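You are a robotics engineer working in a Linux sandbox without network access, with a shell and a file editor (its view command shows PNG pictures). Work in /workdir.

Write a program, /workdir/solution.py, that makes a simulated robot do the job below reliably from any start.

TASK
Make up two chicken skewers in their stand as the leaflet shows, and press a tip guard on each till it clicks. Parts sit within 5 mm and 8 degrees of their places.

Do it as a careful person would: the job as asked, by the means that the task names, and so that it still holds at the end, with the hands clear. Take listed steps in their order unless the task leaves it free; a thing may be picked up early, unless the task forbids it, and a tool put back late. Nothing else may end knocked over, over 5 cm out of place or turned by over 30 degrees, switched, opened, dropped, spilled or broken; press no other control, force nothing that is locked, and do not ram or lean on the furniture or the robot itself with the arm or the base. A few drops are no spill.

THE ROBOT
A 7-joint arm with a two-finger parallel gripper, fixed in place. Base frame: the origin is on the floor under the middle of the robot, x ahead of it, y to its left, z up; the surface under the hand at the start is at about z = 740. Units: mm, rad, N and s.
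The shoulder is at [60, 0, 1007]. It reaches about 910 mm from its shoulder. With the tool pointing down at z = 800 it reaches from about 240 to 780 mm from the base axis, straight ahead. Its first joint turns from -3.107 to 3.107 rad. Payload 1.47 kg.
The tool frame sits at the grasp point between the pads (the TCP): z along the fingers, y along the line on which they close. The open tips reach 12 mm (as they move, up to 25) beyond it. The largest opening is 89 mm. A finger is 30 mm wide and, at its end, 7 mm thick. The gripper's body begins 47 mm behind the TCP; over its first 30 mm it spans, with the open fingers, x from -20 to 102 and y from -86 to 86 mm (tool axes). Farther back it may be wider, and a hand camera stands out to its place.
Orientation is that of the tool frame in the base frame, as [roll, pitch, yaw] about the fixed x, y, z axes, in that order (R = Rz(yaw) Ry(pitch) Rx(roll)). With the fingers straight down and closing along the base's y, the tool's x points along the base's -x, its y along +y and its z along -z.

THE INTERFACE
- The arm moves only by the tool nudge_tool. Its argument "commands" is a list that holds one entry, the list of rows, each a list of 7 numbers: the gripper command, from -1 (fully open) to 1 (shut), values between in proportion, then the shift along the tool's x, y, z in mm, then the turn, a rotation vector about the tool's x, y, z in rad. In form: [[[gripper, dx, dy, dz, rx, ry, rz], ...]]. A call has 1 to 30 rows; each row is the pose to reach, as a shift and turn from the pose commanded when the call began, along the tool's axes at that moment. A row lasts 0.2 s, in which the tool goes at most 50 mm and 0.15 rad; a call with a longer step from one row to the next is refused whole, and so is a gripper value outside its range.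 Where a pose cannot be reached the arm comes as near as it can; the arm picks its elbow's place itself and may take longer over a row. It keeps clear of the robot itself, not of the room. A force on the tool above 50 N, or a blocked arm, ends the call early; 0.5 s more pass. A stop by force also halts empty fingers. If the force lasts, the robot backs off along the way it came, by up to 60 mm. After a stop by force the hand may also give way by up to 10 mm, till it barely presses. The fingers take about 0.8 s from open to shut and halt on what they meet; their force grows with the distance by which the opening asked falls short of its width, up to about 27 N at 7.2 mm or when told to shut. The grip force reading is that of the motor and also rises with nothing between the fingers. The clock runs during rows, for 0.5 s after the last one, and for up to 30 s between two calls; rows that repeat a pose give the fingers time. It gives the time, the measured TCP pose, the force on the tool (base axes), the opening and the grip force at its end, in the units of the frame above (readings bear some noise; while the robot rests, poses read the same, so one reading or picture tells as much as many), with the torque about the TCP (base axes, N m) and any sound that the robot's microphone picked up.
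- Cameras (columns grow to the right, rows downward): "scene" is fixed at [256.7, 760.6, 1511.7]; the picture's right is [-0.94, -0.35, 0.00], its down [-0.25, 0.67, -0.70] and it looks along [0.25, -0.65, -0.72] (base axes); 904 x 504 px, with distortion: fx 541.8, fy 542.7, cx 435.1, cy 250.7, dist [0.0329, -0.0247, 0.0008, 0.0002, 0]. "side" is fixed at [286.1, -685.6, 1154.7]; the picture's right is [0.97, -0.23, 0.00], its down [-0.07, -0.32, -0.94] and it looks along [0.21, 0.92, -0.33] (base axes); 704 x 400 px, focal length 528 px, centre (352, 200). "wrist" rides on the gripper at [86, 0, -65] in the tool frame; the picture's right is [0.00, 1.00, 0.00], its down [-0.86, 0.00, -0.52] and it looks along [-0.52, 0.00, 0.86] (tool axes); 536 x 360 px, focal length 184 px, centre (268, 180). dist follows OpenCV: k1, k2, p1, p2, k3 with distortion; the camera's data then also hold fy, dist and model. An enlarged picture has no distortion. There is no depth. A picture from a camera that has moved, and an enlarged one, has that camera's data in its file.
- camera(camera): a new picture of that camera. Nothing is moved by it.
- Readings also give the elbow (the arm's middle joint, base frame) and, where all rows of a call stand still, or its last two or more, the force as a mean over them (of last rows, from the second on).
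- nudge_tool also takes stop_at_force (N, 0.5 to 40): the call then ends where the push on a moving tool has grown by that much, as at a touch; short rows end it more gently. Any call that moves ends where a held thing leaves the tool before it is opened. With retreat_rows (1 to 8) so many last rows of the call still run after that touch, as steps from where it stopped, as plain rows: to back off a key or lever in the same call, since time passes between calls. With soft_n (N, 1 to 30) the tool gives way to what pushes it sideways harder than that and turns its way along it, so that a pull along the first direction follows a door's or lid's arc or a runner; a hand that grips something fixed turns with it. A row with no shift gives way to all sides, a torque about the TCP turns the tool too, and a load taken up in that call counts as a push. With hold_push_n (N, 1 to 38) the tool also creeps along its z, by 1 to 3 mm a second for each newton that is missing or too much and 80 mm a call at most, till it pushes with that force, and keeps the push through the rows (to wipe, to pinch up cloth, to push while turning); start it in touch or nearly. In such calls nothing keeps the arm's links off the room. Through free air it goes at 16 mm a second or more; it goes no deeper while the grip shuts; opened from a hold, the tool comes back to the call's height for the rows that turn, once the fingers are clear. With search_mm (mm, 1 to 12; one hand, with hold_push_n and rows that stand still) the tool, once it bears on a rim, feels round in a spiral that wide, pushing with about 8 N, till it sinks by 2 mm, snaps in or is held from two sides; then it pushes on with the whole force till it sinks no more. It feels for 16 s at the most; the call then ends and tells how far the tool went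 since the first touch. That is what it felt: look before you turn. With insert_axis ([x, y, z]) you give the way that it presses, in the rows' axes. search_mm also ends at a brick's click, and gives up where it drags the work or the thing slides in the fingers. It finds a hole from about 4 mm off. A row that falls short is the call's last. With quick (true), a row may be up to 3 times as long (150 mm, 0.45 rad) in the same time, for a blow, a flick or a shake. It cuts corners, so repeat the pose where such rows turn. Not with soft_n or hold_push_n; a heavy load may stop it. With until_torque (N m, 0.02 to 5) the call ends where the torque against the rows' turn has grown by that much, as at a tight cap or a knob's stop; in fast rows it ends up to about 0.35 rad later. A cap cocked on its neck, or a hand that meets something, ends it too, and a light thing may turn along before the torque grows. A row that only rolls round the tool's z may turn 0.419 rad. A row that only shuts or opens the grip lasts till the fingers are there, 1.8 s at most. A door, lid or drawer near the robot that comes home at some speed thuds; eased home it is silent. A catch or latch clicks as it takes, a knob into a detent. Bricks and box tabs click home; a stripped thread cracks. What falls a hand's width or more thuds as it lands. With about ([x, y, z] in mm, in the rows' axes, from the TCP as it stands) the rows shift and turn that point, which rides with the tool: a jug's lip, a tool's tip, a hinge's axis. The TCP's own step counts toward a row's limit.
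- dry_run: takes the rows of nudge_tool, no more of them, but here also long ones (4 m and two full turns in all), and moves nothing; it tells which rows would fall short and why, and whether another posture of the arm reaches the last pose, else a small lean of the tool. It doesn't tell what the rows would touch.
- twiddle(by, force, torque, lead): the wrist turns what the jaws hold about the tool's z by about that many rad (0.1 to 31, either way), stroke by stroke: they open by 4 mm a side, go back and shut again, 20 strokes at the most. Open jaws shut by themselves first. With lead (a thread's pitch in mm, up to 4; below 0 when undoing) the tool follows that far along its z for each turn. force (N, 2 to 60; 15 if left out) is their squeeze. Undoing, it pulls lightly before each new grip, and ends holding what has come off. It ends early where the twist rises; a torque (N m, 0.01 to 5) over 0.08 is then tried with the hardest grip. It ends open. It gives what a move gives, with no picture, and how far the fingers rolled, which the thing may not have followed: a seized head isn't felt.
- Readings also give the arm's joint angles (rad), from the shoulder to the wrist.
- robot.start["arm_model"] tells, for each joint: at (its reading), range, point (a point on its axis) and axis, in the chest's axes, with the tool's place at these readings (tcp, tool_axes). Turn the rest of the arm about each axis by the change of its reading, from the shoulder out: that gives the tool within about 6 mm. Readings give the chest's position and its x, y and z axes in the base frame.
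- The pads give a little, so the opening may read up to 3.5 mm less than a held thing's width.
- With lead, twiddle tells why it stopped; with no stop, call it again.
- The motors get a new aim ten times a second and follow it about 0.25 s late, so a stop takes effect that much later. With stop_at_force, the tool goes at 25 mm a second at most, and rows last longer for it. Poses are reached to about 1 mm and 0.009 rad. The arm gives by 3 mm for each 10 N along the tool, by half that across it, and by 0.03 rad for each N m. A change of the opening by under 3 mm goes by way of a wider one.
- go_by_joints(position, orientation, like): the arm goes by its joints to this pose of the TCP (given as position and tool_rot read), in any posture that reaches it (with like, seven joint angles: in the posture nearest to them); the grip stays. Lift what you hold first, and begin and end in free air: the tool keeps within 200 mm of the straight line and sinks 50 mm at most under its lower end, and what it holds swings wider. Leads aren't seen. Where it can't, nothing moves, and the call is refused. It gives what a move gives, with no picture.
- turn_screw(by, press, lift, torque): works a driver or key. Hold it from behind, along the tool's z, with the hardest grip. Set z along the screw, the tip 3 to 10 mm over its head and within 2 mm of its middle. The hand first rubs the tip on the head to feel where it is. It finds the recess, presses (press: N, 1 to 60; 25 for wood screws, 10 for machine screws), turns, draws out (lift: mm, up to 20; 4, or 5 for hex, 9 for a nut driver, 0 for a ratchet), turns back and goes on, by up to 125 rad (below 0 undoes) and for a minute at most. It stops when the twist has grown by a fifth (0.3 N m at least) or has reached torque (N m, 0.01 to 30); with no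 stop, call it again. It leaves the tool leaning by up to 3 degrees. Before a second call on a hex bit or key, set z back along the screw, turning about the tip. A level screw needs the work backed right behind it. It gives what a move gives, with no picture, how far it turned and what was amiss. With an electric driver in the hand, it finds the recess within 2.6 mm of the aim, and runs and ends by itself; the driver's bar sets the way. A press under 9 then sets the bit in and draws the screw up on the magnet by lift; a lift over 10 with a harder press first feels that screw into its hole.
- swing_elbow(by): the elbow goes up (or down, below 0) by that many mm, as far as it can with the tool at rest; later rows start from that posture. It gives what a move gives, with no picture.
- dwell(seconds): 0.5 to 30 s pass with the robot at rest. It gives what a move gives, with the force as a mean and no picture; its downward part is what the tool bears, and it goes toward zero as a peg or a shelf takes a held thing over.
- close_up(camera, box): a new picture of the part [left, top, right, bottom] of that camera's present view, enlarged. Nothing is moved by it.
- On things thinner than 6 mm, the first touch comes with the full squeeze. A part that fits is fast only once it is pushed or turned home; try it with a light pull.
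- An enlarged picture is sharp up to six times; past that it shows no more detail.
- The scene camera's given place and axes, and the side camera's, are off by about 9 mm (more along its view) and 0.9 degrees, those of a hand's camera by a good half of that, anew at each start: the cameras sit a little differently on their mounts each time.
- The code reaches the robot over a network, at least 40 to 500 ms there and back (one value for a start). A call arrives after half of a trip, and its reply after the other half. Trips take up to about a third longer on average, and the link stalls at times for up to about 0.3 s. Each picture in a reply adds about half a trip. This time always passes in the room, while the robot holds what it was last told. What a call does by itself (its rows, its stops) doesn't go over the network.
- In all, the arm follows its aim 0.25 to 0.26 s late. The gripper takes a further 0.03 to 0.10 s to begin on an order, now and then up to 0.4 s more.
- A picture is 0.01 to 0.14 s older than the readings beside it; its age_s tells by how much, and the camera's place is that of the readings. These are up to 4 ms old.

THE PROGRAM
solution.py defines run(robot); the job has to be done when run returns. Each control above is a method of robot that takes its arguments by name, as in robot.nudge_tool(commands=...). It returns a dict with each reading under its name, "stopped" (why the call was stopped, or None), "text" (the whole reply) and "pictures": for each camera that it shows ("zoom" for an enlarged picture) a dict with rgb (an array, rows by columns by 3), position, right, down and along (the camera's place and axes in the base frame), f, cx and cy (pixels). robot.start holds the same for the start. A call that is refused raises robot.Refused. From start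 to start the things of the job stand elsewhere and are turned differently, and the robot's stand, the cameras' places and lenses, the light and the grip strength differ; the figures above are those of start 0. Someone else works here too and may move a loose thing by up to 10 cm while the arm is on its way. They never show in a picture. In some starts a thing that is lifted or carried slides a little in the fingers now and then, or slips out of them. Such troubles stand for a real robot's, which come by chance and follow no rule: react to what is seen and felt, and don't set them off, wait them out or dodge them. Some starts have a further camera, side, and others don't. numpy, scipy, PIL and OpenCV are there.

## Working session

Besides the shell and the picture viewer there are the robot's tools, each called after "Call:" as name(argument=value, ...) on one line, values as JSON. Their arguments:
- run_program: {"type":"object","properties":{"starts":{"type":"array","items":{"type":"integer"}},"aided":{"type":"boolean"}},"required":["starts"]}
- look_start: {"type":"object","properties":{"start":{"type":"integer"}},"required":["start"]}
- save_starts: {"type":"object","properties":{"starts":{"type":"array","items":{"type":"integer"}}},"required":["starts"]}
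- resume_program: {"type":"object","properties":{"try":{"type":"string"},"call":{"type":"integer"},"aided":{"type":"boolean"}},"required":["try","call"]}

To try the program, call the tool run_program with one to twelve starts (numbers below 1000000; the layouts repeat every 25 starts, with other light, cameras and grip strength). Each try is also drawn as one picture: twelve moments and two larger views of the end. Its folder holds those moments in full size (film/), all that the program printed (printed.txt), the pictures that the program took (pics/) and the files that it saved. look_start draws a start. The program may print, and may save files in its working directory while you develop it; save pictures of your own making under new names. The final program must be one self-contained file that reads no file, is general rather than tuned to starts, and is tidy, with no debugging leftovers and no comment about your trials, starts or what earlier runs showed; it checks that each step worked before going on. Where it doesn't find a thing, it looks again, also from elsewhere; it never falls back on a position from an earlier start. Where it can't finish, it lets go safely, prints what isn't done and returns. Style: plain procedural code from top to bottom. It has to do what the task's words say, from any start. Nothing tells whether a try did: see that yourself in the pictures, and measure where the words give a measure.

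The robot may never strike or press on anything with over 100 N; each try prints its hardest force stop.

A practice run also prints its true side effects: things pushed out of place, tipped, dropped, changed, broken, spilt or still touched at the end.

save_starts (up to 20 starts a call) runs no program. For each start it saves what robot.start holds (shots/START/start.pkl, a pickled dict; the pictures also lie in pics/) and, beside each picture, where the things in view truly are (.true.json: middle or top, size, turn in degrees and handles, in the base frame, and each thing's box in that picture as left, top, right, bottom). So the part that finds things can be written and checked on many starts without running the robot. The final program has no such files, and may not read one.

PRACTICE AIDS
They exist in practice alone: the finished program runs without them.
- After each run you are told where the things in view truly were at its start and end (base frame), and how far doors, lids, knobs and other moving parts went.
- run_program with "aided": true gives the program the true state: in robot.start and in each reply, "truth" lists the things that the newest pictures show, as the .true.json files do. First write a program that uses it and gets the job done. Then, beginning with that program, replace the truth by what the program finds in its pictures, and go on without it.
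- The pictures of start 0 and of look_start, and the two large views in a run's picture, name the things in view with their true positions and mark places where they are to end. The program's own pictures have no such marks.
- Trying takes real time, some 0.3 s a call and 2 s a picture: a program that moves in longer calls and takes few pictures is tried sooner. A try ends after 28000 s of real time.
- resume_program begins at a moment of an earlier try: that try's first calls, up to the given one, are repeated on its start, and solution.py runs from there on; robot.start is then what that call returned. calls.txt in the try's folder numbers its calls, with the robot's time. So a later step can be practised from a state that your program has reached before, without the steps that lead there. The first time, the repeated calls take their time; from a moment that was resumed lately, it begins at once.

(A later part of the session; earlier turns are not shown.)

```bash
cd /workdir; python rep.py 020
```

```text
== runs/020_start101 cpu 94.561594292
  #75 tries 2 SEATED skewer TRUTH skewer d[-0.7 -0.3 -0.3] yaw-60 tilt0 stand [269.4
  #113 tries 2 SEATED skewer TRUTH skewer d[-1.2  0.5 -0.3] yaw52 tilt0 stand [269.45
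  #113 plan NONE chicken [304.42 642.61 766.26]
  #142 SET_DOWN
  #142 NEWPLACE ('chicken cube', 506.0, 229.0, 766.0) 29.0 0
  #164 #164 t272 deliver/come_above/glide [230.3, 565.7, 1019.2] F [-0.1, 0.6, 0.9] gap 28.8  {'out of reach, approached as far as the arm can': 'row 3 (row 3: the arm is stretched; short by 10.0 mm and 0.0 rad)'}
  #165 #165 t272 deliver/come_above/glide [230.6, 565.6, 1018.6] F [-0.7, 1.1, -1.0] gap 28.8  {'out of reach, approached as far as the arm can': 'row 1 (row 1: the arm is stretched; short by 4.0 mm and 0.0 rad)'}
  #166 #166 t273 deliver/come_above/glide [230.4, 566.1, 1018.2] F [1.1, -0.4, -0.9] gap 28.8  {'out of reach, approached as far as the arm can': 'row 1 (row 1: the arm is stretched; short by 4.0 mm and 0.0 rad)'}
  #174 SET_DOWN
  #200 tries 4 SEATED chicken TRUTH chicken d[-0.7 -0.3 -0.3] yaw-45 tilt0 stand [269
  #232 REFUSED twice
  #232 REFUSED twice
  #232 REFUSED twice
  #232 REFUSED twice
  #238 SET_DOWN
  #272 tries 3 SEATED chicken TRUTH chicken d[-1.2  0.5 -0.3] yaw-10 tilt0 stand [269
  #304 tries 2 SEATED pepper TRUTH pepper d[-1.7 -1.3 -0.3] yaw-101 tilt0 stand [269.
  #336 tries 2 SEATED pepper TRUTH pepper d[-0.2  0.5 -0.3] yaw-175 tilt0 stand [269.
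  #368 tries 2 SEATED chicken TRUTH chicken d[-0.7  0.7 -0.3] yaw7 tilt0 stand [269.4
  #393 #393 t682 deliver/come_above/glide [299.1, 489.9, 1022.1] F [-0.5, 0.2, -0.3] gap 29.0  {'out of reach, approached as far as the arm can': 'row 3 (row 3: the arm is stretched; short by 28.0 mm and 0.0 rad)'}
  #394 #394 t682 deliver/come_above/glide [299.5, 491.0, 1021.0] F [-0.7, 0.4, -0.2] gap 29.0  {'out of reach, approached as far as the arm can': 'row 1 (row 1: the arm is stretched; short by 8.0 mm and 0.0 rad)'}
  #395 #395 t683 deliver/come_above/glide [299.8, 491.8, 1019.2] F [0.5, 0.6, 0.3] gap 29.0  {'out of reach, approached as far as the arm can': 'row 1 (row 1: the arm is stretched; short by 3.0 mm and 0.0 rad)'}
  #402 SET_DOWN
  #421 held chicken [-1.43 -0.45 26.06] moved [-5.31 -0.17  5.86] turned [-0.   -6.96 -0.  ]
  #432 tries 4 SEATED chicken TRUTH chicken d[-1.2 -0.5 -0.3] yaw40 tilt0 stand [269.
  #464 tries 2 SEATED tomato TRUTH tomato d[ 0.3 -0.3 -0.8] yaw-46 tilt0 stand [269.4
  #489 held tomato [ 4.09 -0.46 13.22] moved [ 4.6  -0.5  -1.79] turned [ 0.    0.64 -0.  ]
  #496 tries 2 SEATED tomato TRUTH tomato d[-2.2  0.5 -0.8] yaw-66 tilt0 stand [269.4
  #521 held chicken [ 2.9   0.06 17.06] moved [0. 0. 0.] turned [0. 0. 0.]
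  #528 tries 2 SEATED chicken TRUTH chicken d[ 0.3 -0.3 -0.3] yaw-125 tilt0 stand [26
  #528 survey ch1.01 gu1.00 gu0.97 gu0.63
  #584 tries 2 SEATED chicken TRUTH chicken d[ 0.8  0.5 -0.3] yaw90 tilt0 stand [269.
  #617 tries 2 SEATED guard TRUTH guard d[-0.7  0.7 -0.3] yaw167 tilt0 stand [269.45 
  #650 tries 2 SEATED guard TRUTH guard d[-0.2  0.5 -0.3] yaw76 tilt0 stand [269.45 5
  minq {'measure_stand': 0.46, 'pick_up': 0.45, 'see_held': 0.22, 'is_seated_sk': 0.2, 'follow_stand': 0.15, 'is_seated': 0.47} refused 9
== runs/020_start102 cpu 67.52971638400001
  #76 tries 2 SEATED skewer TRUTH skewer d[-0.8  0.7 -0.4] yaw30 tilt0 stand [470.67
  #114 tries 2 SEATED skewer TRUTH skewer d[-0.6  0.7 -0.4] yaw-10 tilt0 stand [470.6
  #146 tries 2 SEATED chicken TRUTH chicken d[-0.8  0.7 -0.4] yaw-91 tilt0 stand [470
  #178 tries 2 SEATED chicken TRUTH chicken d[-0.6  0.7 -0.4] yaw-56 tilt0 stand [470
  #198 held pepper [ 5.08 -0.   24.23] moved [0. 0. 0.] turned [0. 0. 0.]
  #211 tries 2 SEATED pepper TRUTH pepper d[-0.8  0.7 -0.4] yaw-174 tilt0 stand [470.
  #243 tries 2 SEATED pepper TRUTH pepper d[-0.6  1.7 -0.4] yaw-55 tilt0 stand [470.6
  #275 tries 2 SEATED chicken TRUTH chicken d[-0.8 -0.3 -0.4] yaw-40 tilt0 stand [470
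  #307 tries 2 SEATED chicken TRUTH chicken d[-1.6  0.7 -0.4] yaw-5 tilt0 stand [470.
  #339 tries 2 SEATED tomato TRUTH tomato d[ 0.2  1.7 -0.9] yaw22 tilt0 stand [470.67
  #371 tries 2 SEATED tomato TRUTH tomato d[-0.6  1.7 -0.9] yaw93 tilt0 stand [470.67
  #403 tries 2 SEATED chicken TRUTH chicken d[-0.8  0.7 -0.4] yaw10 tilt0 stand [470.
  #435 tries 2 SEATED chicken TRUTH chicken d[ 0.4  0.7 -0.4] yaw45 tilt0 stand [470.
  #468 tries 2 SEATED guard TRUTH guard d[-0.8  0.7 -0.4] yaw-103 tilt0 stand [470.67
  #501 tries 2 SEATED guard TRUTH guard d[-0.6  0.7 -0.4] yaw126 tilt0 stand [470.67 
  minq {'measure_stand': 0.37, 'pick_up': 0.42, 'see_held': 0.1, 'is_seated_sk': 0.2, 'follow_stand': 0.07, 'is_seated': 0.36} refused 1
== runs/020_start103 cpu 105.04828843
  #77 tries 2 SEATED skewer TRUTH skewer d[0.3 0.1 0. ] yaw-90 tilt0 stand [303.56 5
  #115 tries 2 SEATED skewer TRUTH skewer d[ 0.6 -0.4  0. ] yaw51 tilt0 stand [303.56
  #115 plan NONE chicken [364.63 542.73 765.97]
  #144 SET_DOWN
  #144 NEWPLACE ('chicken cube', 541.0, 193.0, 766.0) -150.0 0
  #144 plan NONE chicken [322.42 592.62 765.97]
  #169 SET_DOWN
  #169 NEWPLACE ('chicken cube', 452.0, 349.0, 770.0) 30.0 0
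  #197 tries 4 SEATED chicken TRUTH chicken d[1.3 0.1 0. ] yaw135 tilt0 stand [303.56
  #237 tries 2 SEATED chicken TRUTH chicken d[1.6 0.6 0. ] yaw-100 tilt0 stand [303.5
  #269 tries 2 SEATED pepper TRUTH pepper d[ 1.3 -0.9  0. ] yaw-14 tilt0 stand [303.5
  #301 tries 2 SEATED pepper TRUTH pepper d[-0.4  0.6  0. ] yaw0 tilt0 stand [303.56 
  #333 tries 2 SEATED chicken TRUTH chicken d[0.3 0.1 0. ] yaw5 tilt0 stand [303.56 5
  #366 tries 2 SEATED chicken TRUTH chicken d[ 1.6 -0.4  0. ] yaw-140 tilt0 stand [30
  #386 held tomato [ 3.74  0.5  12.79] moved [ 2.29  0.5  -2.84] turned [ 0.   -7.68  0.  ]
  #398 tries 2 SEATED tomato TRUTH tomato d[ 0.3 -0.9 -0.5] yaw-67 tilt0 stand [303.5
  #430 tries 2 SEATED tomato TRUTH tomato d[ 1.6  0.6 -0.5] yaw-66 tilt0 stand [303.5
  #462 tries 2 SEATED chicken TRUTH chicken d[-0.7  1.1  0. ] yaw55 tilt0 stand [303.
  #462 survey ch1.08 gu0.97 gu0.74 gu0.50
  #518 tries 2 SEATED chicken TRUTH chicken d[ 0.6 -0.4  0. ] yaw90 tilt0 stand [303.
  #518 plan NONE guard [146.43 405.06 748.97]
  #559 tries 2 SEATED guard TRUTH guard d[0.3 0.1 0. ] yaw146 tilt0 stand [303.56 502
  #559 plan NONE guard [146.51 405.03 748.97]
  #559 plan NONE guard [146.51 405.03 748.97]
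  #559 plan NONE guard [146.51 405.03 748.97]
  #559 plan NONE guard [146.51 405.03 748.97]
  #559 survey gu1.00 gu0.57 gu0.54 gu0.52 gu0.50
  #637 tries 2 SEATED guard TRUTH guard d[ 0.6 -0.4  0. ] yaw128 tilt0 stand [303.56 
  minq {'measure_stand': 0.48, 'pick_up': 0.36, 'see_held': 0.39, 'is_seated_sk': 0.23, 'follow_stand': 0.2, 'is_seated': 0.52} refused 3
== runs/020_start105 cpu 89.653687614
  #74 tries 2 SEATED skewer TRUTH skewer d[-0.2 -0.7 -0.2] yaw-27 tilt0 stand [620.3
  #112 tries 2 SEATED skewer TRUTH skewer d[-0.4 -0.7 -0.2] yaw-8 tilt0 stand [620.33
  #112 plan NONE chicken [711.1  201.92 766.23]
  #141 SET_DOWN
  #141 NEWPLACE ('chicken cube', 569.0, -145.0, 766.0) 60.0 0
  #169 tries 3 SEATED chicken TRUTH chicken d[-0.2  1.3 -0.2] yaw90 tilt0 stand [620.
  #194 NEWPLACE ('chicken cube', 486.0, 381.0, 766.0) 34.0 0
  #196 PICK_FAILED
  #230 tries 2 SEATED chicken TRUTH chicken d[-0.4 -0.7 -0.2] yaw-56 tilt0 stand [620
  #262 tries 2 SEATED pepper TRUTH pepper d[-0.2  0.3 -0.2] yaw143 tilt0 stand [620.3
  #294 tries 2 SEATED pepper TRUTH pepper d[ 0.6  0.3 -0.2] yaw96 tilt0 stand [620.33
  #326 tries 2 SEATED chicken TRUTH chicken d[-0.2  0.3 -0.2] yaw-40 tilt0 stand [620
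  #358 tries 2 SEATED chicken TRUTH chicken d[-0.4 -1.7 -0.2] yaw-5 tilt0 stand [620.
  #390 tries 2 SEATED tomato TRUTH tomato d[ 0.8 -0.7 -0.7] yaw30 tilt0 stand [620.33
  #422 tries 2 SEATED tomato TRUTH tomato d[-0.4 -0.7 -0.7] yaw149 tilt0 stand [620.3
  #454 tries 2 SEATED chicken TRUTH chicken d[ 0.8  0.3 -0.2] yaw10 tilt0 stand [620.
  #487 tries 2 SEATED chicken TRUTH chicken d[-0.4  0.3 -0.2] yaw45 tilt0 stand [620.
  #520 tries 2 SEATED guard TRUTH guard d[-0.2 -0.7 -0.2] yaw116 tilt0 stand [620.33 
  #553 tries 2 SEATED guard TRUTH guard d[-0.4 -0.7 -0.2] yaw-91 tilt0 stand [620.33 
  minq {'measure_stand': 0.5, 'pick_up': -0.12, 'see_held': 0.27, 'is_seated_sk': 0.27, 'follow_stand': 0.22, 'is_seated': 0.57} refused 1
== runs/020_start106 cpu 78.81305839
  #76 tries 2 SEATED skewer TRUTH skewer d[2.2 0.3 0.1] yaw32 tilt0 stand [468.98  8
  #114 tries 2 SEATED skewer TRUTH skewer d[0.8 0.3 0.1] yaw-6 tilt0 stand [468.98  8
  #146 tries 2 SEATED chicken TRUTH chicken d[2.2 0.3 0.1] yaw-92 tilt0 stand [468.98
  #166 held chicken [ 2.65 -0.38 29.68] moved [-4.86 -0.38  5.39] turned [-0.01 -0.19  0.03]
  #178 tries 2 SEATED chicken TRUTH chicken d[0.8 0.3 0.1] yaw-54 tilt0 stand [468.98
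  #210 tries 2 SEATED pepper TRUTH pepper d[1.2 0.3 0.1] yaw-77 tilt0 stand [468.98  
  #242 tries 2 SEATED pepper TRUTH pepper d[0.8 1.3 0.1] yaw0 tilt0 stand [468.98  89
  #274 tries 2 SEATED chicken TRUTH chicken d[0.2 0.3 0.1] yaw-40 tilt0 stand [468.98
  #306 tries 2 SEATED chicken TRUTH chicken d[-0.2  0.3  0.1] yaw-5 tilt0 stand [468.
  #338 tries 2 SEATED tomato TRUTH tomato d[ 2.2 -0.7 -0.4] yaw48 tilt0 stand [468.98
  #358 held tomato [ 2.82  0.54 12.83] moved [ 2.78  0.54 -2.05] turned [  0.  -12.3  -0. ]
  #370 tries 2 SEATED tomato TRUTH tomato d[-0.2  0.3 -0.4] yaw34 tilt0 stand [468.98
  #402 tries 2 SEATED chicken TRUTH chicken d[0.2 1.3 0.1] yaw10 tilt0 stand [468.98 
  #419 NEWPLACE ('chicken cube', 328.0, 363.0, 766.0) 152.0 0
  #421 PICK_FAILED
  #449 tries 2 SEATED chicken TRUTH chicken d[-0.2  1.3  0.1] yaw45 tilt0 stand [468.
  #483 tries 2 SEATED guard TRUTH guard d[1.2 0.3 0.1] yaw150 tilt0 stand [468.98  89
  #483 survey gu0.65 gu0.61 gu0.51
  #483 survey gu0.66 gu0.51
  #587 tries 2 SEATED guard TRUTH guard d[0.8 0.3 0.1] yaw-142 tilt0 stand [468.98  8
  minq {'measure_stand': 0.46, 'pick_up': -0.09, 'see_held': 0.2, 'is_seated_sk': 0.2, 'follow_stand': 0.16, 'is_seated': 0.4} refused 4
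== runs/020_start107 cpu 75.686704082
  #75 tries 2 SEATED skewer TRUTH skewer d[-0.4  0.8 -0. ] yaw-90 tilt0 stand [269.4
  #113 tries 2 SEATED skewer TRUTH skewer d[-0.4  1.1 -0. ] yaw50 tilt0 stand [269.41
  #113 plan NONE chicken [276.72 626.85 766.05]
  #142 SET_DOWN
  #142 NEWPLACE ('chicken cube', 503.0, 232.0, 766.0) -150.0 0
  #163 #163 t247 deliver/come_above/glide [230.4, 569.5, 1011.7] F [0.6, 0.6, 0.5] gap 28.9  {'out of reach, approached as far as the arm can': 'row 3 (row 3: the arm is stretched; short by 6.0 mm and 0.0 rad)'}
  #164 #164 t248 deliver/come_above/glide [229.0, 570.6, 1009.4] F [-0.3, -0.4, 0.4] gap 28.9  {'out of reach, approached as far as the arm can': 'row 2 (row 2: the arm is stretched; short by 5.0 mm and 0.0 rad)'}
  #165 #165 t249 deliver/come_above/glide [228.9, 571.3, 1008.4] F [-0.3, -0.1, -0.7] gap 28.9  {'out of reach, approached as far as the arm can': 'row 2 (row 2: the arm is stretched; short by 5.0 mm and 0.0 rad)'}
  #172 SET_DOWN
  #186 held chicken [-7.63  0.51 26.4 ] moved [-6.69  0.51  4.46] turned [ 0.03 -3.28  0.01]
  #191 held chicken [-0.9   0.76 24.37] moved [ 6.72  0.24 -2.03] turned [0.01 6.76 0.03]
  #195 held chicken [-1.13  0.88 23.87] moved [ 6.5   0.37 -2.53] turned [0.03 6.87 0.04]
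  #199 held chicken [-0.75  0.82 24.11] moved [ 6.88  0.31 -2.29] turned [0.03 6.81 0.03]
  #206 tries 6 SEATED chicken TRUTH chicken d[-1.4  1.8 -0. ] yaw-45 tilt0 stand [269
  #238 tries 2 SEATED chicken TRUTH chicken d[-0.4  1.1 -0. ] yaw-9 tilt0 stand [269.
  #270 tries 2 SEATED pepper TRUTH pepper d[-0.4 -0.2 -0. ] yaw152 tilt0 stand [269.4
  #302 tries 2 SEATED pepper TRUTH pepper d[-1.4  0.1 -0. ] yaw-1 tilt0 stand [269.41
  #334 tries 2 SEATED chicken TRUTH chicken d[-0.4 -0.2 -0. ] yaw7 tilt0 stand [269.4
  #366 tries 2 SEATED chicken TRUTH chicken d[ 0.6  0.1 -0. ] yaw40 tilt0 stand [269.
  #391 held tomato [ 2.4   0.96 20.19] moved [ 3.47  0.88 -2.33] turned [ 0.01 -2.56  0.  ]
  #398 tries 2 SEATED tomato TRUTH tomato d[-1.4  1.8 -0.5] yaw85 tilt0 stand [269.41
  #423 held tomato [ 2.31  0.61 20.  ] moved [ 3.26  0.49 -2.33] turned [0.01 0.61 0.  ]
  #430 tries 2 SEATED tomato TRUTH tomato d[-1.4  2.1 -0.5] yaw-60 tilt0 stand [269.4
  #462 tries 2 SEATED chicken TRUTH chicken d[-0.4  0.8 -0. ] yaw55 tilt0 stand [269.
  #494 tries 2 SEATED chicken TRUTH chicken d[ 0.6  0.1 -0. ] yaw90 tilt0 stand [269.
  #527 tries 2 SEATED guard TRUTH guard d[-0.4  0.8 -0. ] yaw38 tilt0 stand [269.41 5
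  #560 tries 2 SEATED guard TRUTH guard d[-0.4  1.1 -0. ] yaw-161 tilt0 stand [269.41
  minq {'measure_stand': 0.47, 'pick_up': 0.38, 'see_held': 0.24, 'is_seated_sk': 0.2, 'follow_stand': 0.18, 'is_seated': 0.43} refused 1
== runs/020_start108 cpu 91.04692104600001
  #66 #66 t100 pick_up/withdraw/glide [517.8, 263.3, 839.8] F [0.5, 0.0, -0.5] gap 0.0 stopped in row 6: the held thing left the tool; the commanded pose is now the measured one
  #67 NEWPLACE ('steel skewer', 509.0, 258.0, 773.0) -44.0 89
  #67 tries 1 NOT_SEATED skewer TRUTH skewer d[ 237.8 -275.2  -84.4] yaw-44 tilt89 s
  #67 survey ch1.04 ch1.04 ch1.02 ch1.01 ch1.01 ch1.01 gu1.00 gu0.54 gu0.52 pe1.03 pe1.03 sk1.01 sk0.99 to1.07 to0.98
  #136 tries 2 SEATED skewer TRUTH skewer d[ 0.8  0.8 -0.4] yaw-105 tilt0 stand [303.
  #186 tries 2 SEATED skewer TRUTH skewer d[ 1.2  0.5 -0.4] yaw54 tilt0 stand [303.01
  #209 #209 t326 pick_up/withdraw/glide [415.1, 549.4, 862.0] F [-0.4, 0.2, 3.4] gap 0.0 stopped in row 2: the held thing left the tool; the commanded pose is now the measured one
  #210 tries 1 NOT_SEATED chicken TRUTH chicken d[  6.8  83.8 -65.4] yaw-137 tilt0 st
  #210 survey ch1.04 ch1.03 ch1.03 ch1.02 ch1.01 ch1.01 gu1.01 gu0.58 gu0.57 pe1.03 pe1.03 to1.07 to0.97
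  #272 tries 2 SEATED chicken TRUTH chicken d[-0.2  0.8 -0.4] yaw-44 tilt0 stand [303
  #297 held chicken [-5.79  0.37 26.52] moved [-2.34  0.44  2.69] turned [-0.03 -1.67  0.01]
  #304 tries 2 SEATED chicken TRUTH chicken d[ 0.2  0.5 -0.4] yaw-10 tilt0 stand [303
  #336 tries 2 SEATED pepper TRUTH pepper d[-0.2  0.8 -0.4] yaw128 tilt0 stand [303.0
  #361 held pepper [-3.61  0.31 32.66] moved [-4.31  0.14  5.38] turned [ 0.02 -2.51 -0.01]
  #365 held pepper [-4.13  0.32 31.9 ] moved [-4.83  0.15  4.61] turned [ 0.02 -2.65 -0.01]
  #369 held pepper [-4.15  0.37 31.87] moved [-4.84  0.2   4.59] turned [ 0.01 -2.71 -0.01]
  #373 held pepper [-4.09  0.3  31.82] moved [-4.78  0.12  4.54] turned [ 0.01 -2.73 -0.01]
  #377 held pepper [-3.92  0.37 32.14] moved [-4.62  0.2   4.86] turned [ 0.   -2.72 -0.  ]
  #381 held pepper [-4.16  0.27 31.9 ] moved [-4.86  0.1   4.62] turned [ 0.02 -2.71 -0.01]
  #392 tries 8 SEATED pepper TRUTH pepper d[ 0.2  1.5 -0.4] yaw-67 tilt0 stand [303.0
  #424 tries 2 SEATED chicken TRUTH chicken d[ 0.8 -0.2 -0.4] yaw5 tilt0 stand [303.0
  #440 REFUSED twice
  #440 REFUSED twice
  #440 REFUSED twice
  #440 REFUSED twice
  #440 PICK_FAILED
  #466 tries 2 SEATED chicken TRUTH chicken d[ 0.2  1.5 -0.4] yaw40 tilt0 stand [303.
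  #498 tries 2 SEATED tomato TRUTH tomato d[-0.2  0.8 -0.9] yaw67 tilt0 stand [303.01
  #530 tries 2 SEATED tomato TRUTH tomato d[ 2.2 -0.5 -0.9] yaw55 tilt0 stand [303.01
  #557 held chicken [-2.39  0.32 25.32] moved [-2.65  0.47  6.91] turned [-0.01  3.55 -0.01]
  #564 tries 2 SEATED chicken TRUTH chicken d[ 0.8 -0.2 -0.4] yaw55 tilt0 stand [303.
  #596 tries 2 SEATED chicken TRUTH chicken d[ 2.2  0.5 -0.4] yaw90 tilt0 stand [303.
  #629 tries 2 SEATED guard TRUTH guard d[ 0.8  0.8 -0.4] yaw3 tilt0 stand [303.01 50
  #662 tries 2 SEATED guard TRUTH guard d[ 1.2  1.5 -0.4] yaw35 tilt0 stand [303.01 5
  minq {'measure_stand': 0.45, 'pick_up': 0.41, 'see_held': 0.08, 'is_seated_sk': -0.11, 'follow_stand': 0.14, 'is_seated': -0.02} refused 26
== runs/020_start109 cpu 78.58032100800001
  #76 tries 2 SEATED skewer TRUTH skewer d[ 0.6  0.8 -0.1] yaw30 tilt0 stand [469.47
  #114 tries 2 SEATED skewer TRUTH skewer d[ 0.4  0.8 -0.1] yaw-6 tilt0 stand [469.47
  #135 PICK_FAILED
  #161 tries 2 SEATED chicken TRUTH chicken d[ 0.6  1.8 -0.1] yaw90 tilt0 stand [469.
  #193 tries 2 SEATED chicken TRUTH chicken d[ 0.4  0.8 -0.1] yaw-55 tilt0 stand [469
  #225 tries 2 SEATED pepper TRUTH pepper d[ 0.6  0.8 -0.1] yaw172 tilt0 stand [469.4
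  #257 tries 2 SEATED pepper TRUTH pepper d[ 0.4  1.8 -0.1] yaw-107 tilt0 stand [469.
  #289 tries 2 SEATED chicken TRUTH chicken d[-0.4  0.8 -0.1] yaw-40 tilt0 stand [469
  #309 held chicken [-0.73  0.31 25.71] moved [-4.55  0.31  5.62] turned [-0.02 -4.65  0.01]
  #321 tries 2 SEATED chicken TRUTH chicken d[ 0.4 -0.2 -0.1] yaw-5 tilt0 stand [469.
  #337 REFUSED twice
  #337 REFUSED twice
  #337 REFUSED twice
  #337 REFUSED twice
  #337 PICK_FAILED
  #363 tries 2 SEATED tomato TRUTH tomato d[ 0.6  1.8 -0.6] yaw-103 tilt0 stand [469.
  #395 tries 2 SEATED tomato TRUTH tomato d[ 0.4  1.8 -0.6] yaw-66 tilt0 stand [469.4
  #427 tries 2 SEATED chicken TRUTH chicken d[-0.4  0.8 -0.1] yaw10 tilt0 stand [469.
  #459 tries 2 SEATED chicken TRUTH chicken d[ 0.4  0.8 -0.1] yaw45 tilt0 stand [469.
  #492 tries 2 SEATED guard TRUTH guard d[ 0.6  1.8 -0.1] yaw-90 tilt0 stand [469.47 
  #527 held guard [ 3.06 -0.3  25.46] moved [-5.19 -1.01  4.6 ] turned [-0.01  0.31  0.01]
  #539 tries 3 SEATED guard TRUTH guard d[ 0.4  0.8 -0.1] yaw157 tilt0 stand [469.47 
  minq {'measure_stand': 0.41, 'pick_up': 0.39, 'see_held': 0.08, 'is_seated_sk': 0.24, 'follow_stand': 0.11, 'is_seated': 0.43} refused 6
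== runs/020_start110 cpu 64.69833482199999
  #76 tries 2 SEATED skewer TRUTH skewer d[-0.9  0.8 -0.1] yaw-149 tilt0 stand [470.
  #114 tries 2 SEATED skewer TRUTH skewer d[-0.9 -0.2 -0.1] yaw-7 tilt0 stand [470.94
  #147 tries 2 SEATED chicken TRUTH chicken d[-1.9 -0.2 -0.1] yaw-91 tilt0 stand [470
  #179 tries 2 SEATED chicken TRUTH chicken d[-0.9 -0.2 -0.1] yaw-55 tilt0 stand [470
  #211 tries 2 SEATED pepper TRUTH pepper d[ 0.1  0.8 -0.1] yaw114 tilt0 stand [470.9
  #243 tries 2 SEATED pepper TRUTH pepper d[-0.9 -1.2 -0.1] yaw130 tilt0 stand [470.9
  #275 tries 2 SEATED chicken TRUTH chicken d[ 0.1 -0.2 -0.1] yaw-40 tilt0 stand [470
  #307 tries 2 SEATED chicken TRUTH chicken d[-1.9 -0.2 -0.1] yaw-5 tilt0 stand [470.
  #339 tries 2 SEATED tomato TRUTH tomato d[ 0.1 -0.2 -0.6] yaw152 tilt0 stand [470.9
  #364 held tomato [ 0.81  0.46 14.83] moved [0. 0. 0.] turned [0. 0. 0.]
  #371 tries 2 SEATED tomato TRUTH tomato d[ 0.1 -0.2 -0.6] yaw-174 tilt0 stand [470.
  #403 tries 2 SEATED chicken TRUTH chicken d[ 0.1 -1.2 -0.1] yaw10 tilt0 stand [470.
  #435 tries 2 SEATED chicken TRUTH chicken d[ 0.1 -0.2 -0.1] yaw44 tilt0 stand [470.
  #468 tries 2 SEATED guard TRUTH guard d[-0.9 -0.2 -0.1] yaw123 tilt0 stand [470.94 
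  #504 tries 2 SEATED guard TRUTH guard d[-0.9  0.8 -0.1] yaw-112 tilt0 stand [470.94
  minq {'measure_stand': 0.42, 'pick_up': 0.29, 'see_held': 0.18, 'is_seated_sk': 0.25, 'follow_stand': 0.17, 'is_seated': 0.49} refused 4
== runs/020_start114 cpu 105.613951705
  #74 tries 2 SEATED skewer TRUTH skewer d[-0.6 -0.7 -0.1] yaw-2 tilt0 stand [269.44
  #113 tries 2 SEATED skewer TRUTH skewer d[-1.3 -0.1 -0.1] yaw-70 tilt0 stand [269.4
  #145 tries 2 SEATED chicken TRUTH chicken d[-0.6 -1.7 -0.1] yaw-44 tilt0 stand [269
  #185 tries 2 SEATED chicken TRUTH chicken d[-1.3 -0.1 -0.1] yaw-100 tilt0 stand [26
  #217 tries 2 SEATED pepper TRUTH pepper d[-0.6 -0.7 -0.1] yaw-58 tilt0 stand [269.4
  #217 plan NONE pepper [290.18 258.33 749.13]
  #217 plan NONE pepper [290.18 258.33 749.13]
  #217 plan NONE pepper [290.18 258.33 749.13]
  #217 plan NONE pepper [290.18 258.33 749.13]
  #217 survey ch1.01 ch1.00 ch1.00 gu0.99 gu0.73 gu0.68 gu0.57 gu0.50 pe1.00 to1.10 to0.82
  #217 plan NONE pepper [290.26 258.25 749.13]
  #217 plan NONE pepper [290.26 258.25 749.13]
  #217 plan NONE pepper [290.26 258.25 749.13]
  #217 plan NONE pepper [290.26 258.25 749.13]
  #217 survey ch1.00 ch1.00 ch0.99 ch0.96 gu1.01 gu0.64 pe1.00 to1.05 to0.93
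  #313 tries 2 SEATED pepper TRUTH pepper d[-1.3 -2.1 -0.1] yaw39 tilt0 stand [269.44
  #345 tries 2 SEATED chicken TRUTH chicken d[-1.6  0.3 -0.1] yaw-85 tilt0 stand [269
  #377 tries 2 SEATED chicken TRUTH chicken d[-0.3 -0.1 -0.1] yaw40 tilt0 stand [269.
  #409 tries 2 SEATED tomato TRUTH tomato d[-0.6 -1.7 -0.6] yaw78 tilt0 stand [269.44
  #429 held tomato [ 4.71 -0.61 10.16] moved [ 5.21 -0.61 -5.11] turned [-0.01 -2.14 -0.  ]
  #441 tries 2 SEATED tomato TRUTH tomato d[-0.3 -1.1 -0.6] yaw41 tilt0 stand [269.44
  #473 tries 2 SEATED chicken TRUTH chicken d[-0.6  0.3 -0.1] yaw55 tilt0 stand [269.
  #505 tries 2 SEATED chicken TRUTH chicken d[-1.3 -0.1 -0.1] yaw90 tilt0 stand [269.
  #538 tries 2 SEATED guard TRUTH guard d[-0.6 -0.7 -0.1] yaw-137 tilt0 stand [269.44
  #571 tries 2 SEATED guard TRUTH guard d[-0.3 -0.1 -0.1] yaw114 tilt0 stand [269.44 
  minq {'measure_stand': 0.49, 'pick_up': 0.4, 'see_held': 0.26, 'is_seated_sk': 0.28, 'follow_stand': 0.17, 'is_seated': 0.51} refused 1
```

```bash
cd /workdir && ls && cat build.sh && wc -l src/*.py && cat src/00_head.py src/05_shapes.py src/10_fit.py src/20_arm.py
```

```text
__pycache__
arm.py
build.sh
core.py
dev
dev0.py
e1.py
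e2.py
e3.py
e4.py
e5.py
e6.py
e7.py
e8.py
ed.py
ik0.py
lib0.py
mont.py
off.py
pics
plan_all.sh
rep.py
runs
shots
solution.py
src
start0
t1.py
t10.py
t11.py
t12.py
t13.py
t14.py
t15.py
t16.py
t17.py
t18.py
t19.py
t2.py
t20.py
t21.py
t3.py
t4.py
t5.py
t6.py
t7.py
t8.py
t9.py
v
#!/bin/bash
# usage: build.sh [dev files...]
cd /workdir; python - "$@" <<'PY'
import sys,glob
parts=[open(f).read().strip('\n') for f in sorted(glob.glob('src/*.py'))]
open('core.py','w').write('\n\n\n'.join(parts)+'\n')
open('solution.py','w').write('\n\n\n'.join(parts+[open('dev/%s.py'%f).read().strip('\n') for f in sys.argv[1:]])+'\n')
PY
python -m py_compile solution.py && wc -l solution.py
   35 src/00_head.py
   42 src/05_shapes.py
  132 src/10_fit.py
   98 src/20_arm.py
  158 src/30_look.py
   50 src/35_relief.py
   67 src/40_spot.py
   54 src/45_pose.py
   63 src/50_find.py
  143 src/60_plan.py
  223 src/70_act.py
   36 src/90_run.py
 1101 total
"""Makes up two chicken skewers in their stand, as the leaflet shows. Lengths in mm, angles in rad."""
from itertools import product
from types import SimpleNamespace

import cv2
import numpy as np
from scipy.linalg import block_diag
from scipy.spatial.transform import Rotation

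UP = np.array([0.0, 0.0, 1.0])
DEGREE = np.pi / 180
# The leaflet's steps: the part for both skewers, and for cubes their turn (degrees) on the left and right one.
RECIPE = [("skewer", None), ("chicken", (-90, -55)), ("pepper", None), ("chicken", (-40, -5)), ("tomato", None),
          ("chicken", (10, 45)), ("guard", None)]
TABLE_TOP = 740.0
BOARD_SIZE = (300, 880, 14)
BOARD_COLOUR = np.float32([0.335, 0.495, 0.39])
BOARD_RESTS = list(product((-93, 42), (-320, -380)))
RELIEF_SIZE = (900, 1500)
SURE_SCORE = 0.6
BENT_ELBOW = 0.65
BENT_WRIST = 0.45
GOOD_FIT = 0.22
TILTS = np.array([-57, -45, -30, -15, 0, 10, 18, 25, 32, 38, 45, 55, 65, 78, 90, 120, 150]) * DEGREE
TIP_HEIGHT = 165
COLLAR_HEIGHT = 31
HOLE_DEPTH = 27
GUARD_DEPTH = 11
TRAY_SIZES = ((170, 230), (150, 150))
HOLES = np.array([[0, 45, 34], [0, -45, 34]])
FAINT_FIT = 0.12
TRAVEL_HEIGHT = 1018
FULL_OPENING = 88.6
CLEAR_EDGE = 5.0
ON_TABLE = np.eye(6)[[0, 1, 5]]
def lathe(profile, count=36):
    """Points on a body turned about z; the profile lists (radius, z)."""
    angles = np.arange(count) * 2 * np.pi / count
    return np.concatenate([np.column_stack([r * np.cos(angles), r * np.sin(angles), np.full(count, z)])
                           for r, z in profile])


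def slab(width, length, levels, corner):
    """Points on an upright block with rounded corners."""
    quarter = lathe([(corner, z) for z in levels], 24).reshape(len(levels), 24, 3)[:, :7].reshape(-1, 3)
    quarter += [width / 2 - corner, length / 2 - corner, 0]
    return np.concatenate([quarter * [x, y, 1] for x in (1, -1) for y in (1, -1)])


def pierced(upper_profile, rings):
    """A piece that is alike at both ends, with rings (radius, z) showing round its hole."""
    body = lathe(upper_profile + [(r, -z) for r, z in upper_profile])
    return [(body, 0, 48)] + [(lathe([(r, end * z)], 18), end, 16) for r, z in rings for end in (1, -1)]


# A shape lists convex parts: their points, the end they are seen from (0: from anywhere), their edge samples.
STAND = [(slab(69.6, 180, [6], 0.1), 0, 120), (slab(40.4, 140.4, [6, 34], 4), 0, 60),
         (slab(40.4, 140.4, [34], 4), 1, 80),
         *[(hole + lathe([(8.5, 0)]), 1, 30) for hole in HOLES]]
CUBE_RADII = np.array([14.2, 14.0, 14.3, 15.1, 16.1, 16.5, 15.8, 14.7, 14.0, 13.7, 13.9, 14.5,
                       15.5, 16.7, 17.6, 17.4, 16.7, 16.0, 15.4, 15.1, 15.1, 15.2, 15.4, 15.1,
                       14.5, 13.8, 13.6, 13.8, 14.5, 15.6, 17.1, 18.6, 18.9, 17.9, 16.4, 15.1])
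SHAPES = dict(
    chicken=pierced([(CUBE_RADII, 8), (0.97 * CUBE_RADII, 10.8), (0.86 * CUBE_RADII, 12)], [(3.5, 10.8)]),
    pepper=pierced([(13, 9)], [(9.5, 9), (3.2, 7.5)]),
    tomato=pierced([(14.5 * np.sqrt(1 - (z / 13.5) ** 2), z) for z in np.linspace(0.9, 12.5, 8)], [(3.35, 11.5)]),
    guard=[(lathe([(7.5, -9), (7.5, 4.8), (3.6, 9)]), 0, 40), (lathe([(7.5, 4.8)]), 1, 20), (lathe([(3.6, 9)]), 1, 8)],
    skewer=[(lathe([(5.8, -96), (6.8, -95), (6.8, -41)], 24), 0, 60), (lathe([(13, -41), (13, -38)], 24), 0, 60),
            (lathe([(1.9, -38), (1.9, 88), (0.6, 96)], 12), 0, 80)])
WIDTH = dict(chicken=29.1, pepper=25.9, tomato=28.7, guard=15.1, skewer=3.9)
LEANS = dict(chicken=(0, 35, 65, 90, 180), pepper=(0, 35, 65, 90), tomato=(0, 20, 42, 65, 88),
             guard=(0, 40, 90, 130, 180), skewer=(90, 80))
GRIP_SPOT = dict(skewer=9)
HOLD_DEPTHS = dict(chicken=(16, 18, 20, 22, 24, 27), pepper=(18, 20, 22, 24, 26), tomato=(15, 17, 19, 21, 22.5),
                   guard=(18, 20, 22, 24), skewer=(16.5, 19, 21))
BULK = dict(chicken=(20, 27), pepper=(16, 24), tomato=(17, 27), guard=(11, 19), skewer=(32, 31))
HEIGHT = dict(chicken=24, pepper=18, tomato=25, guard=18, skewer=192)
def turn(vector):
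    return Rotation.from_rotvec(vector).as_matrix()


def turn_between(a, b):
    """Rotation vector, in base axes, that takes orientation a to b."""
    return Rotation.from_matrix(b @ a.T).as_rotvec()


def unit(v):
    return v / max(np.linalg.norm(v), 1e-9)


def distance(a, b):
    """Distance as seen from above."""
    return np.linalg.norm((a - b)[..., :2], axis=-1)


def heading(v):
    return np.arctan2(v[1], v[0])


def wrap(angle, period=2 * np.pi):
    return (angle + period / 2) % period - period / 2


def is_level(axes):
    return abs(axes[2, 2]) > 0.9999


def camera_pose(view):
    """Place and axes of the camera, corrected by what is known of its mount."""
    shift, twist = view["mount"]
    return view["eye"] + view["axes"] @ shift, view["axes"] @ twist


def project(view, points):
    eye, axes = camera_pose(view)
    local = (points - eye) @ axes
    return local[..., :2] / np.maximum(local[..., 2:], 1.0) * view["f"] + view["centre"]


def sample(image, pixels, outside=cv2.BORDER_REPLICATE):
    return cv2.remap(image, pixels.astype(np.float32), None, cv2.INTER_LINEAR, borderMode=outside)


def outline(view, shape, place, axes):
    """Points along the edges that a shape shows in a view: in space, in pixels, and their normals."""
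    eye = camera_pose(view)[0]
    loops = []
    for points, facing, count in shape:
        points = place + points @ axes.T
        if facing and facing * axes[:, 2] @ unit(eye - points[0]) < 0.2:
            continue
        pixels = project(view, points)
        order = cv2.convexHull(pixels.astype(np.float32), returnPoints=False)[:, 0]
        order = np.append(order, order[0])
        sides = np.diff(pixels[order], axis=0)
        lengths = np.hypot(*sides.T) + 1e-9
        normals = sides[:, ::-1] * [1, -1] / lengths[:, None]
        ends = np.cumsum(lengths)
        at = (np.arange(count) + 0.5) * ends[-1] / count
        side = np.searchsorted(ends, at)
        back = ((ends[side] - at) / lengths[side])[:, None]
        spots = back * points[order[side]] + (1 - back) * points[order[side + 1]]
        loops.append((spots, normals[side], facing, normals, np.sum(normals * pixels[order[1:]], 1)))
    spots, normals = (np.concatenate([loop[i] for loop in loops]) for i in (0, 1))
    owner = np.concatenate([np.full(len(loop[0]), -1 if loop[2] else i) for i, loop in enumerate(loops)])
    pixels = project(view, spots)
    seen = np.all((pixels > 2) & (pixels < np.array(view["tone"].shape[1::-1]) - 3), 1)
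    for i, (_, _, facing, walls, offsets) in enumerate(loops):
        if not facing:
            seen &= (owner == i) | (owner < 0) | ((pixels @ walls.T - offsets).max(1) > 1)
    return spots[seen], pixels[seen], normals[seen]


def edge_offsets(view, pixels, normals, reach):
    """Distance along each normal to the likeliest edge within reach (px), and how clear it is."""
    steps = np.arange(-np.ceil(reach) - 2, np.ceil(reach) + 3)
    strips = sample(view["tone"], pixels[:, None] + steps[:, None] * normals[:, None])
    change = np.abs(strips[:, 2:] - strips[:, :-2])
    change[..., 0] = 4 * np.log1p(change[..., 0] / 2)  # glints count less than colour
    slope = np.linalg.norm(change, axis=2)
    before, middle, after = slope[:, :-2], slope[:, 1:-1], slope[:, 2:]
    merit = np.sqrt(middle) * (middle >= before) * (middle >= after) / (1 + (steps[2:-2] / reach) ** 2)
    best = np.arange(len(pixels)), merit.argmax(1)
    bend = np.maximum(2 * middle[best] - before[best] - after[best], 1e-6)
    fraction = np.clip((after[best] - before[best]) / (2 * bend), -0.5, 0.5)
    return steps[2:-2][best[1]] + fraction, middle[best] ** 2 / (middle[best] ** 2 + CLEAR_EDGE ** 2)


def fit(views, shape, place, axes, reaches, free=np.eye(6), mount=None):
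    """Move a shape until its edges meet those in the views.

    reaches are the search distances (mm) of the rounds. The rows of free are the motions allowed
    (shift, turn), each as large as it is likely to be. A mount, if given, is corrected as well.
    Gives the pose and its quality: about 1 if all of the outline lies on clear edges, 0 for a chance match.
    """
    free = np.asarray(free) * [10, 10, 10, 0.5, 0.5, 0.5]
    if mount is not None:
        free = block_diag(free, 5 * np.eye(3), 0.01 * np.eye(3))
    total = np.zeros(len(free))
    for reach in reaches:
        found = []
        for view in views:
            spots, pixels, normals = outline(view, shape, place, axes)
            if len(spots) < 8:
                continue
            eye, frame = camera_pose(view)
            scale = view["f"] / ((spots - eye) @ frame[:, 2])
            offsets, clear = edge_offsets(view, pixels, normals, max(reach * np.median(scale), 1.5))
            lean = np.sum(normals * (pixels - view["centre"]), 1) / view["f"]
            across = np.column_stack([normals, -lean]) @ frame.T
            effect = [across, np.cross(spots - place, across)]
            if mount is not None:
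                effect += [-across @ frame, -np.cross(spots - eye, across) @ frame]
            found.append((np.hstack(effect) @ free.T, offsets / scale, clear))
        if not found:
            return place, axes, 0.0
        effect, gaps, clear = (np.concatenate(column) for column in zip(*found))
        step = np.zeros(len(free))
        for width in (1.0, 0.5, 0.3, 0.2):
            weighted = effect.T * clear / (1 + ((gaps - effect @ step) / (width * reach)) ** 2) ** 2
            step = np.linalg.solve(weighted @ effect + reach ** 2 * np.eye(len(free)),
                                   weighted @ gaps - reach ** 2 * total)
        total += step
        change = step @ free
        place, axes = place + change[:3], turn(change[3:6]) @ axes
        if mount is not None:
            mount[:] = mount[0] + mount[1] @ change[6:9], mount[1] @ turn(change[9:])
    hits = clear * np.exp(-((gaps - effect @ step) / 0.6) ** 2)
    return place, axes, np.sum(hits - 0.2) / len(views) / sum(count for _, facing, count in shape if facing >= 0) / 0.8
def hand_axes(azimuth, tilt):
    """Fingers down, the camera side towards azimuth and lowered by tilt."""
    return turn(azimuth * UP) @ turn([0, tilt, 0]) * [1, -1, -1]


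def arm_pose(job, joints):
    """Tool place and axes, and each joint's point and axis, at these joint angles."""
    arm, axes, shift = job.arm, np.eye(3), job.chest
    points, directions = [], []
    for point, axis, spin in zip(arm["point"], arm["axis"], turn(arm["axis"] * (joints - arm["at"])[:, None])):
        points.append(shift + axes @ point)
        directions.append(axes @ axis)
        axes = axes @ spin
        shift = points[-1] - axes @ point
    return shift + axes @ arm["tcp"], axes @ arm["tool_axes"].T, np.array(points), np.array(directions)


def solve_joints(job, place, axes, near):
    """Joint angles near the given ones that reach a pose well inside their ranges, or None."""
    low, high = job.arm["range"].T + [[0.15], [-0.15]]
    low[[3, 5]] = BENT_ELBOW, BENT_WRIST
    joints = np.clip(near, low, high)
    for round_ in range(50):
        at, facing, points, directions = arm_pose(job, joints)
        error = np.concatenate([(place - at) / 300, turn_between(facing, axes)])
        if round_ > 15 and np.linalg.norm(error) < 1e-3:
            return joints
        effect = np.vstack([np.cross(directions, at - points).T / 300, directions.T])
        free = np.ones(7, bool)
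        for _ in range(2):
            usable, step = effect * free, (near - joints) * free * (0.2 if round_ < 15 else 0)
            step += usable.T @ np.linalg.solve(usable @ usable.T + 2e-3 * np.eye(6), error - usable @ step)
            free &= ~((joints <= low) & (step < 0) | (joints >= high) & (step > 0))
        joints = np.clip(joints + step * min(1, 0.5 / max(np.abs(step).max(), 1e-9)), low, high)
    return None


def postures(job, place, axes):
    """Elbow-up postures that reach a pose, the least twisted first."""
    seeds = [np.array([heading(place - job.shoulder), 0, 0, 1.6, 0, 1.0, roll]) for roll in (-2.5, 0, 2.5)]
    found = [joints for joints in (solve_joints(job, place, axes, seed) for seed in seeds) if joints is not None]
    return sorted(found, key=lambda joints: np.abs(joints) @ [0, 0, 1, 0, 0.3, 0, 0.05])


def note(job, reply, aim=None, slack=8):
    """Keep a reply's readings and the pose that is now commanded. Tells whether the move ran through."""
    job.reading = reply
    job.place = np.array(reply["position"], float)
    job.axes = Rotation.from_euler("xyz", reply["tool_rot"]).as_matrix()
    job.clicked |= any(sound in str(reply.get("heard")) for sound in ("snap", "click"))
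    arrived = (aim is not None and not reply["stopped"] and "out of reach" not in reply["text"]
               and np.linalg.norm(aim[0] - job.place) < slack and np.linalg.norm(turn_between(aim[1], job.axes)) < 0.05)
    job.aim = aim if arrived else (job.place, job.axes)
    return arrived


def glide(job, place, step=30, axes=None, **options):
    """Move the tool in a straight line, step mm a row, turning it on the way if axes are given."""
    start, facing = job.aim
    axes = facing if axes is None else axes
    motion = np.concatenate([(place - start) @ facing, turn_between(facing, axes) @ facing])
    count = int(np.clip(np.ceil(max(np.linalg.norm(motion[:3]) / step, np.linalg.norm(motion[3:]) / 0.04)), 2, 30))
    grip = float(1 - 2 * job.opening / FULL_OPENING)
    rows = [[grip, *(motion * (row + 1) / count).tolist()] for row in range(count)]
    return note(job, job.robot.nudge_tool(commands=[rows], **options), (place, axes), 2.5 + step / 5)


def set_fingers(job, opening):
    job.opening = opening
    glide(job, job.aim[0], 1)


def swing(job, place, axes, joints):
    """Go to a pose by the joints. Tells whether the tool got there, or gives None if the arm knows no way."""
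    try:
        reply = job.robot.go_by_joints(position=place.tolist(), like=joints.tolist(),
                                       orientation=Rotation.from_matrix(axes).as_euler("xyz").tolist())
    except job.robot.Refused:
        return None
    return note(job, reply, (place, axes))


def travel(job, place, axes, joints):
    """Go from one high pose to another; if need be by way of a halfway pose, and with the elbow farther aside."""
    arrived = swing(job, place, axes, joints)
    if arrived is None:
        halfway = (joints + job.reading["joint angles"]) / 2
        halfway[1:6] = -0.3, 0, 1.7, 0, 1.75
        swing(job, *arm_pose(job, halfway)[:2], halfway)
    for aside in np.array([0, 0.5, 1, -0.5, -1]) * -np.sign(joints[0]):
        if arrived is not None:
            break
        like = solve_joints(job, place, axes, joints + [aside, 0, -aside, 0, 0, 0, 0])
        if like is not None:
            arrived = swing(job, place, axes, like)
    return bool(arrived)
```

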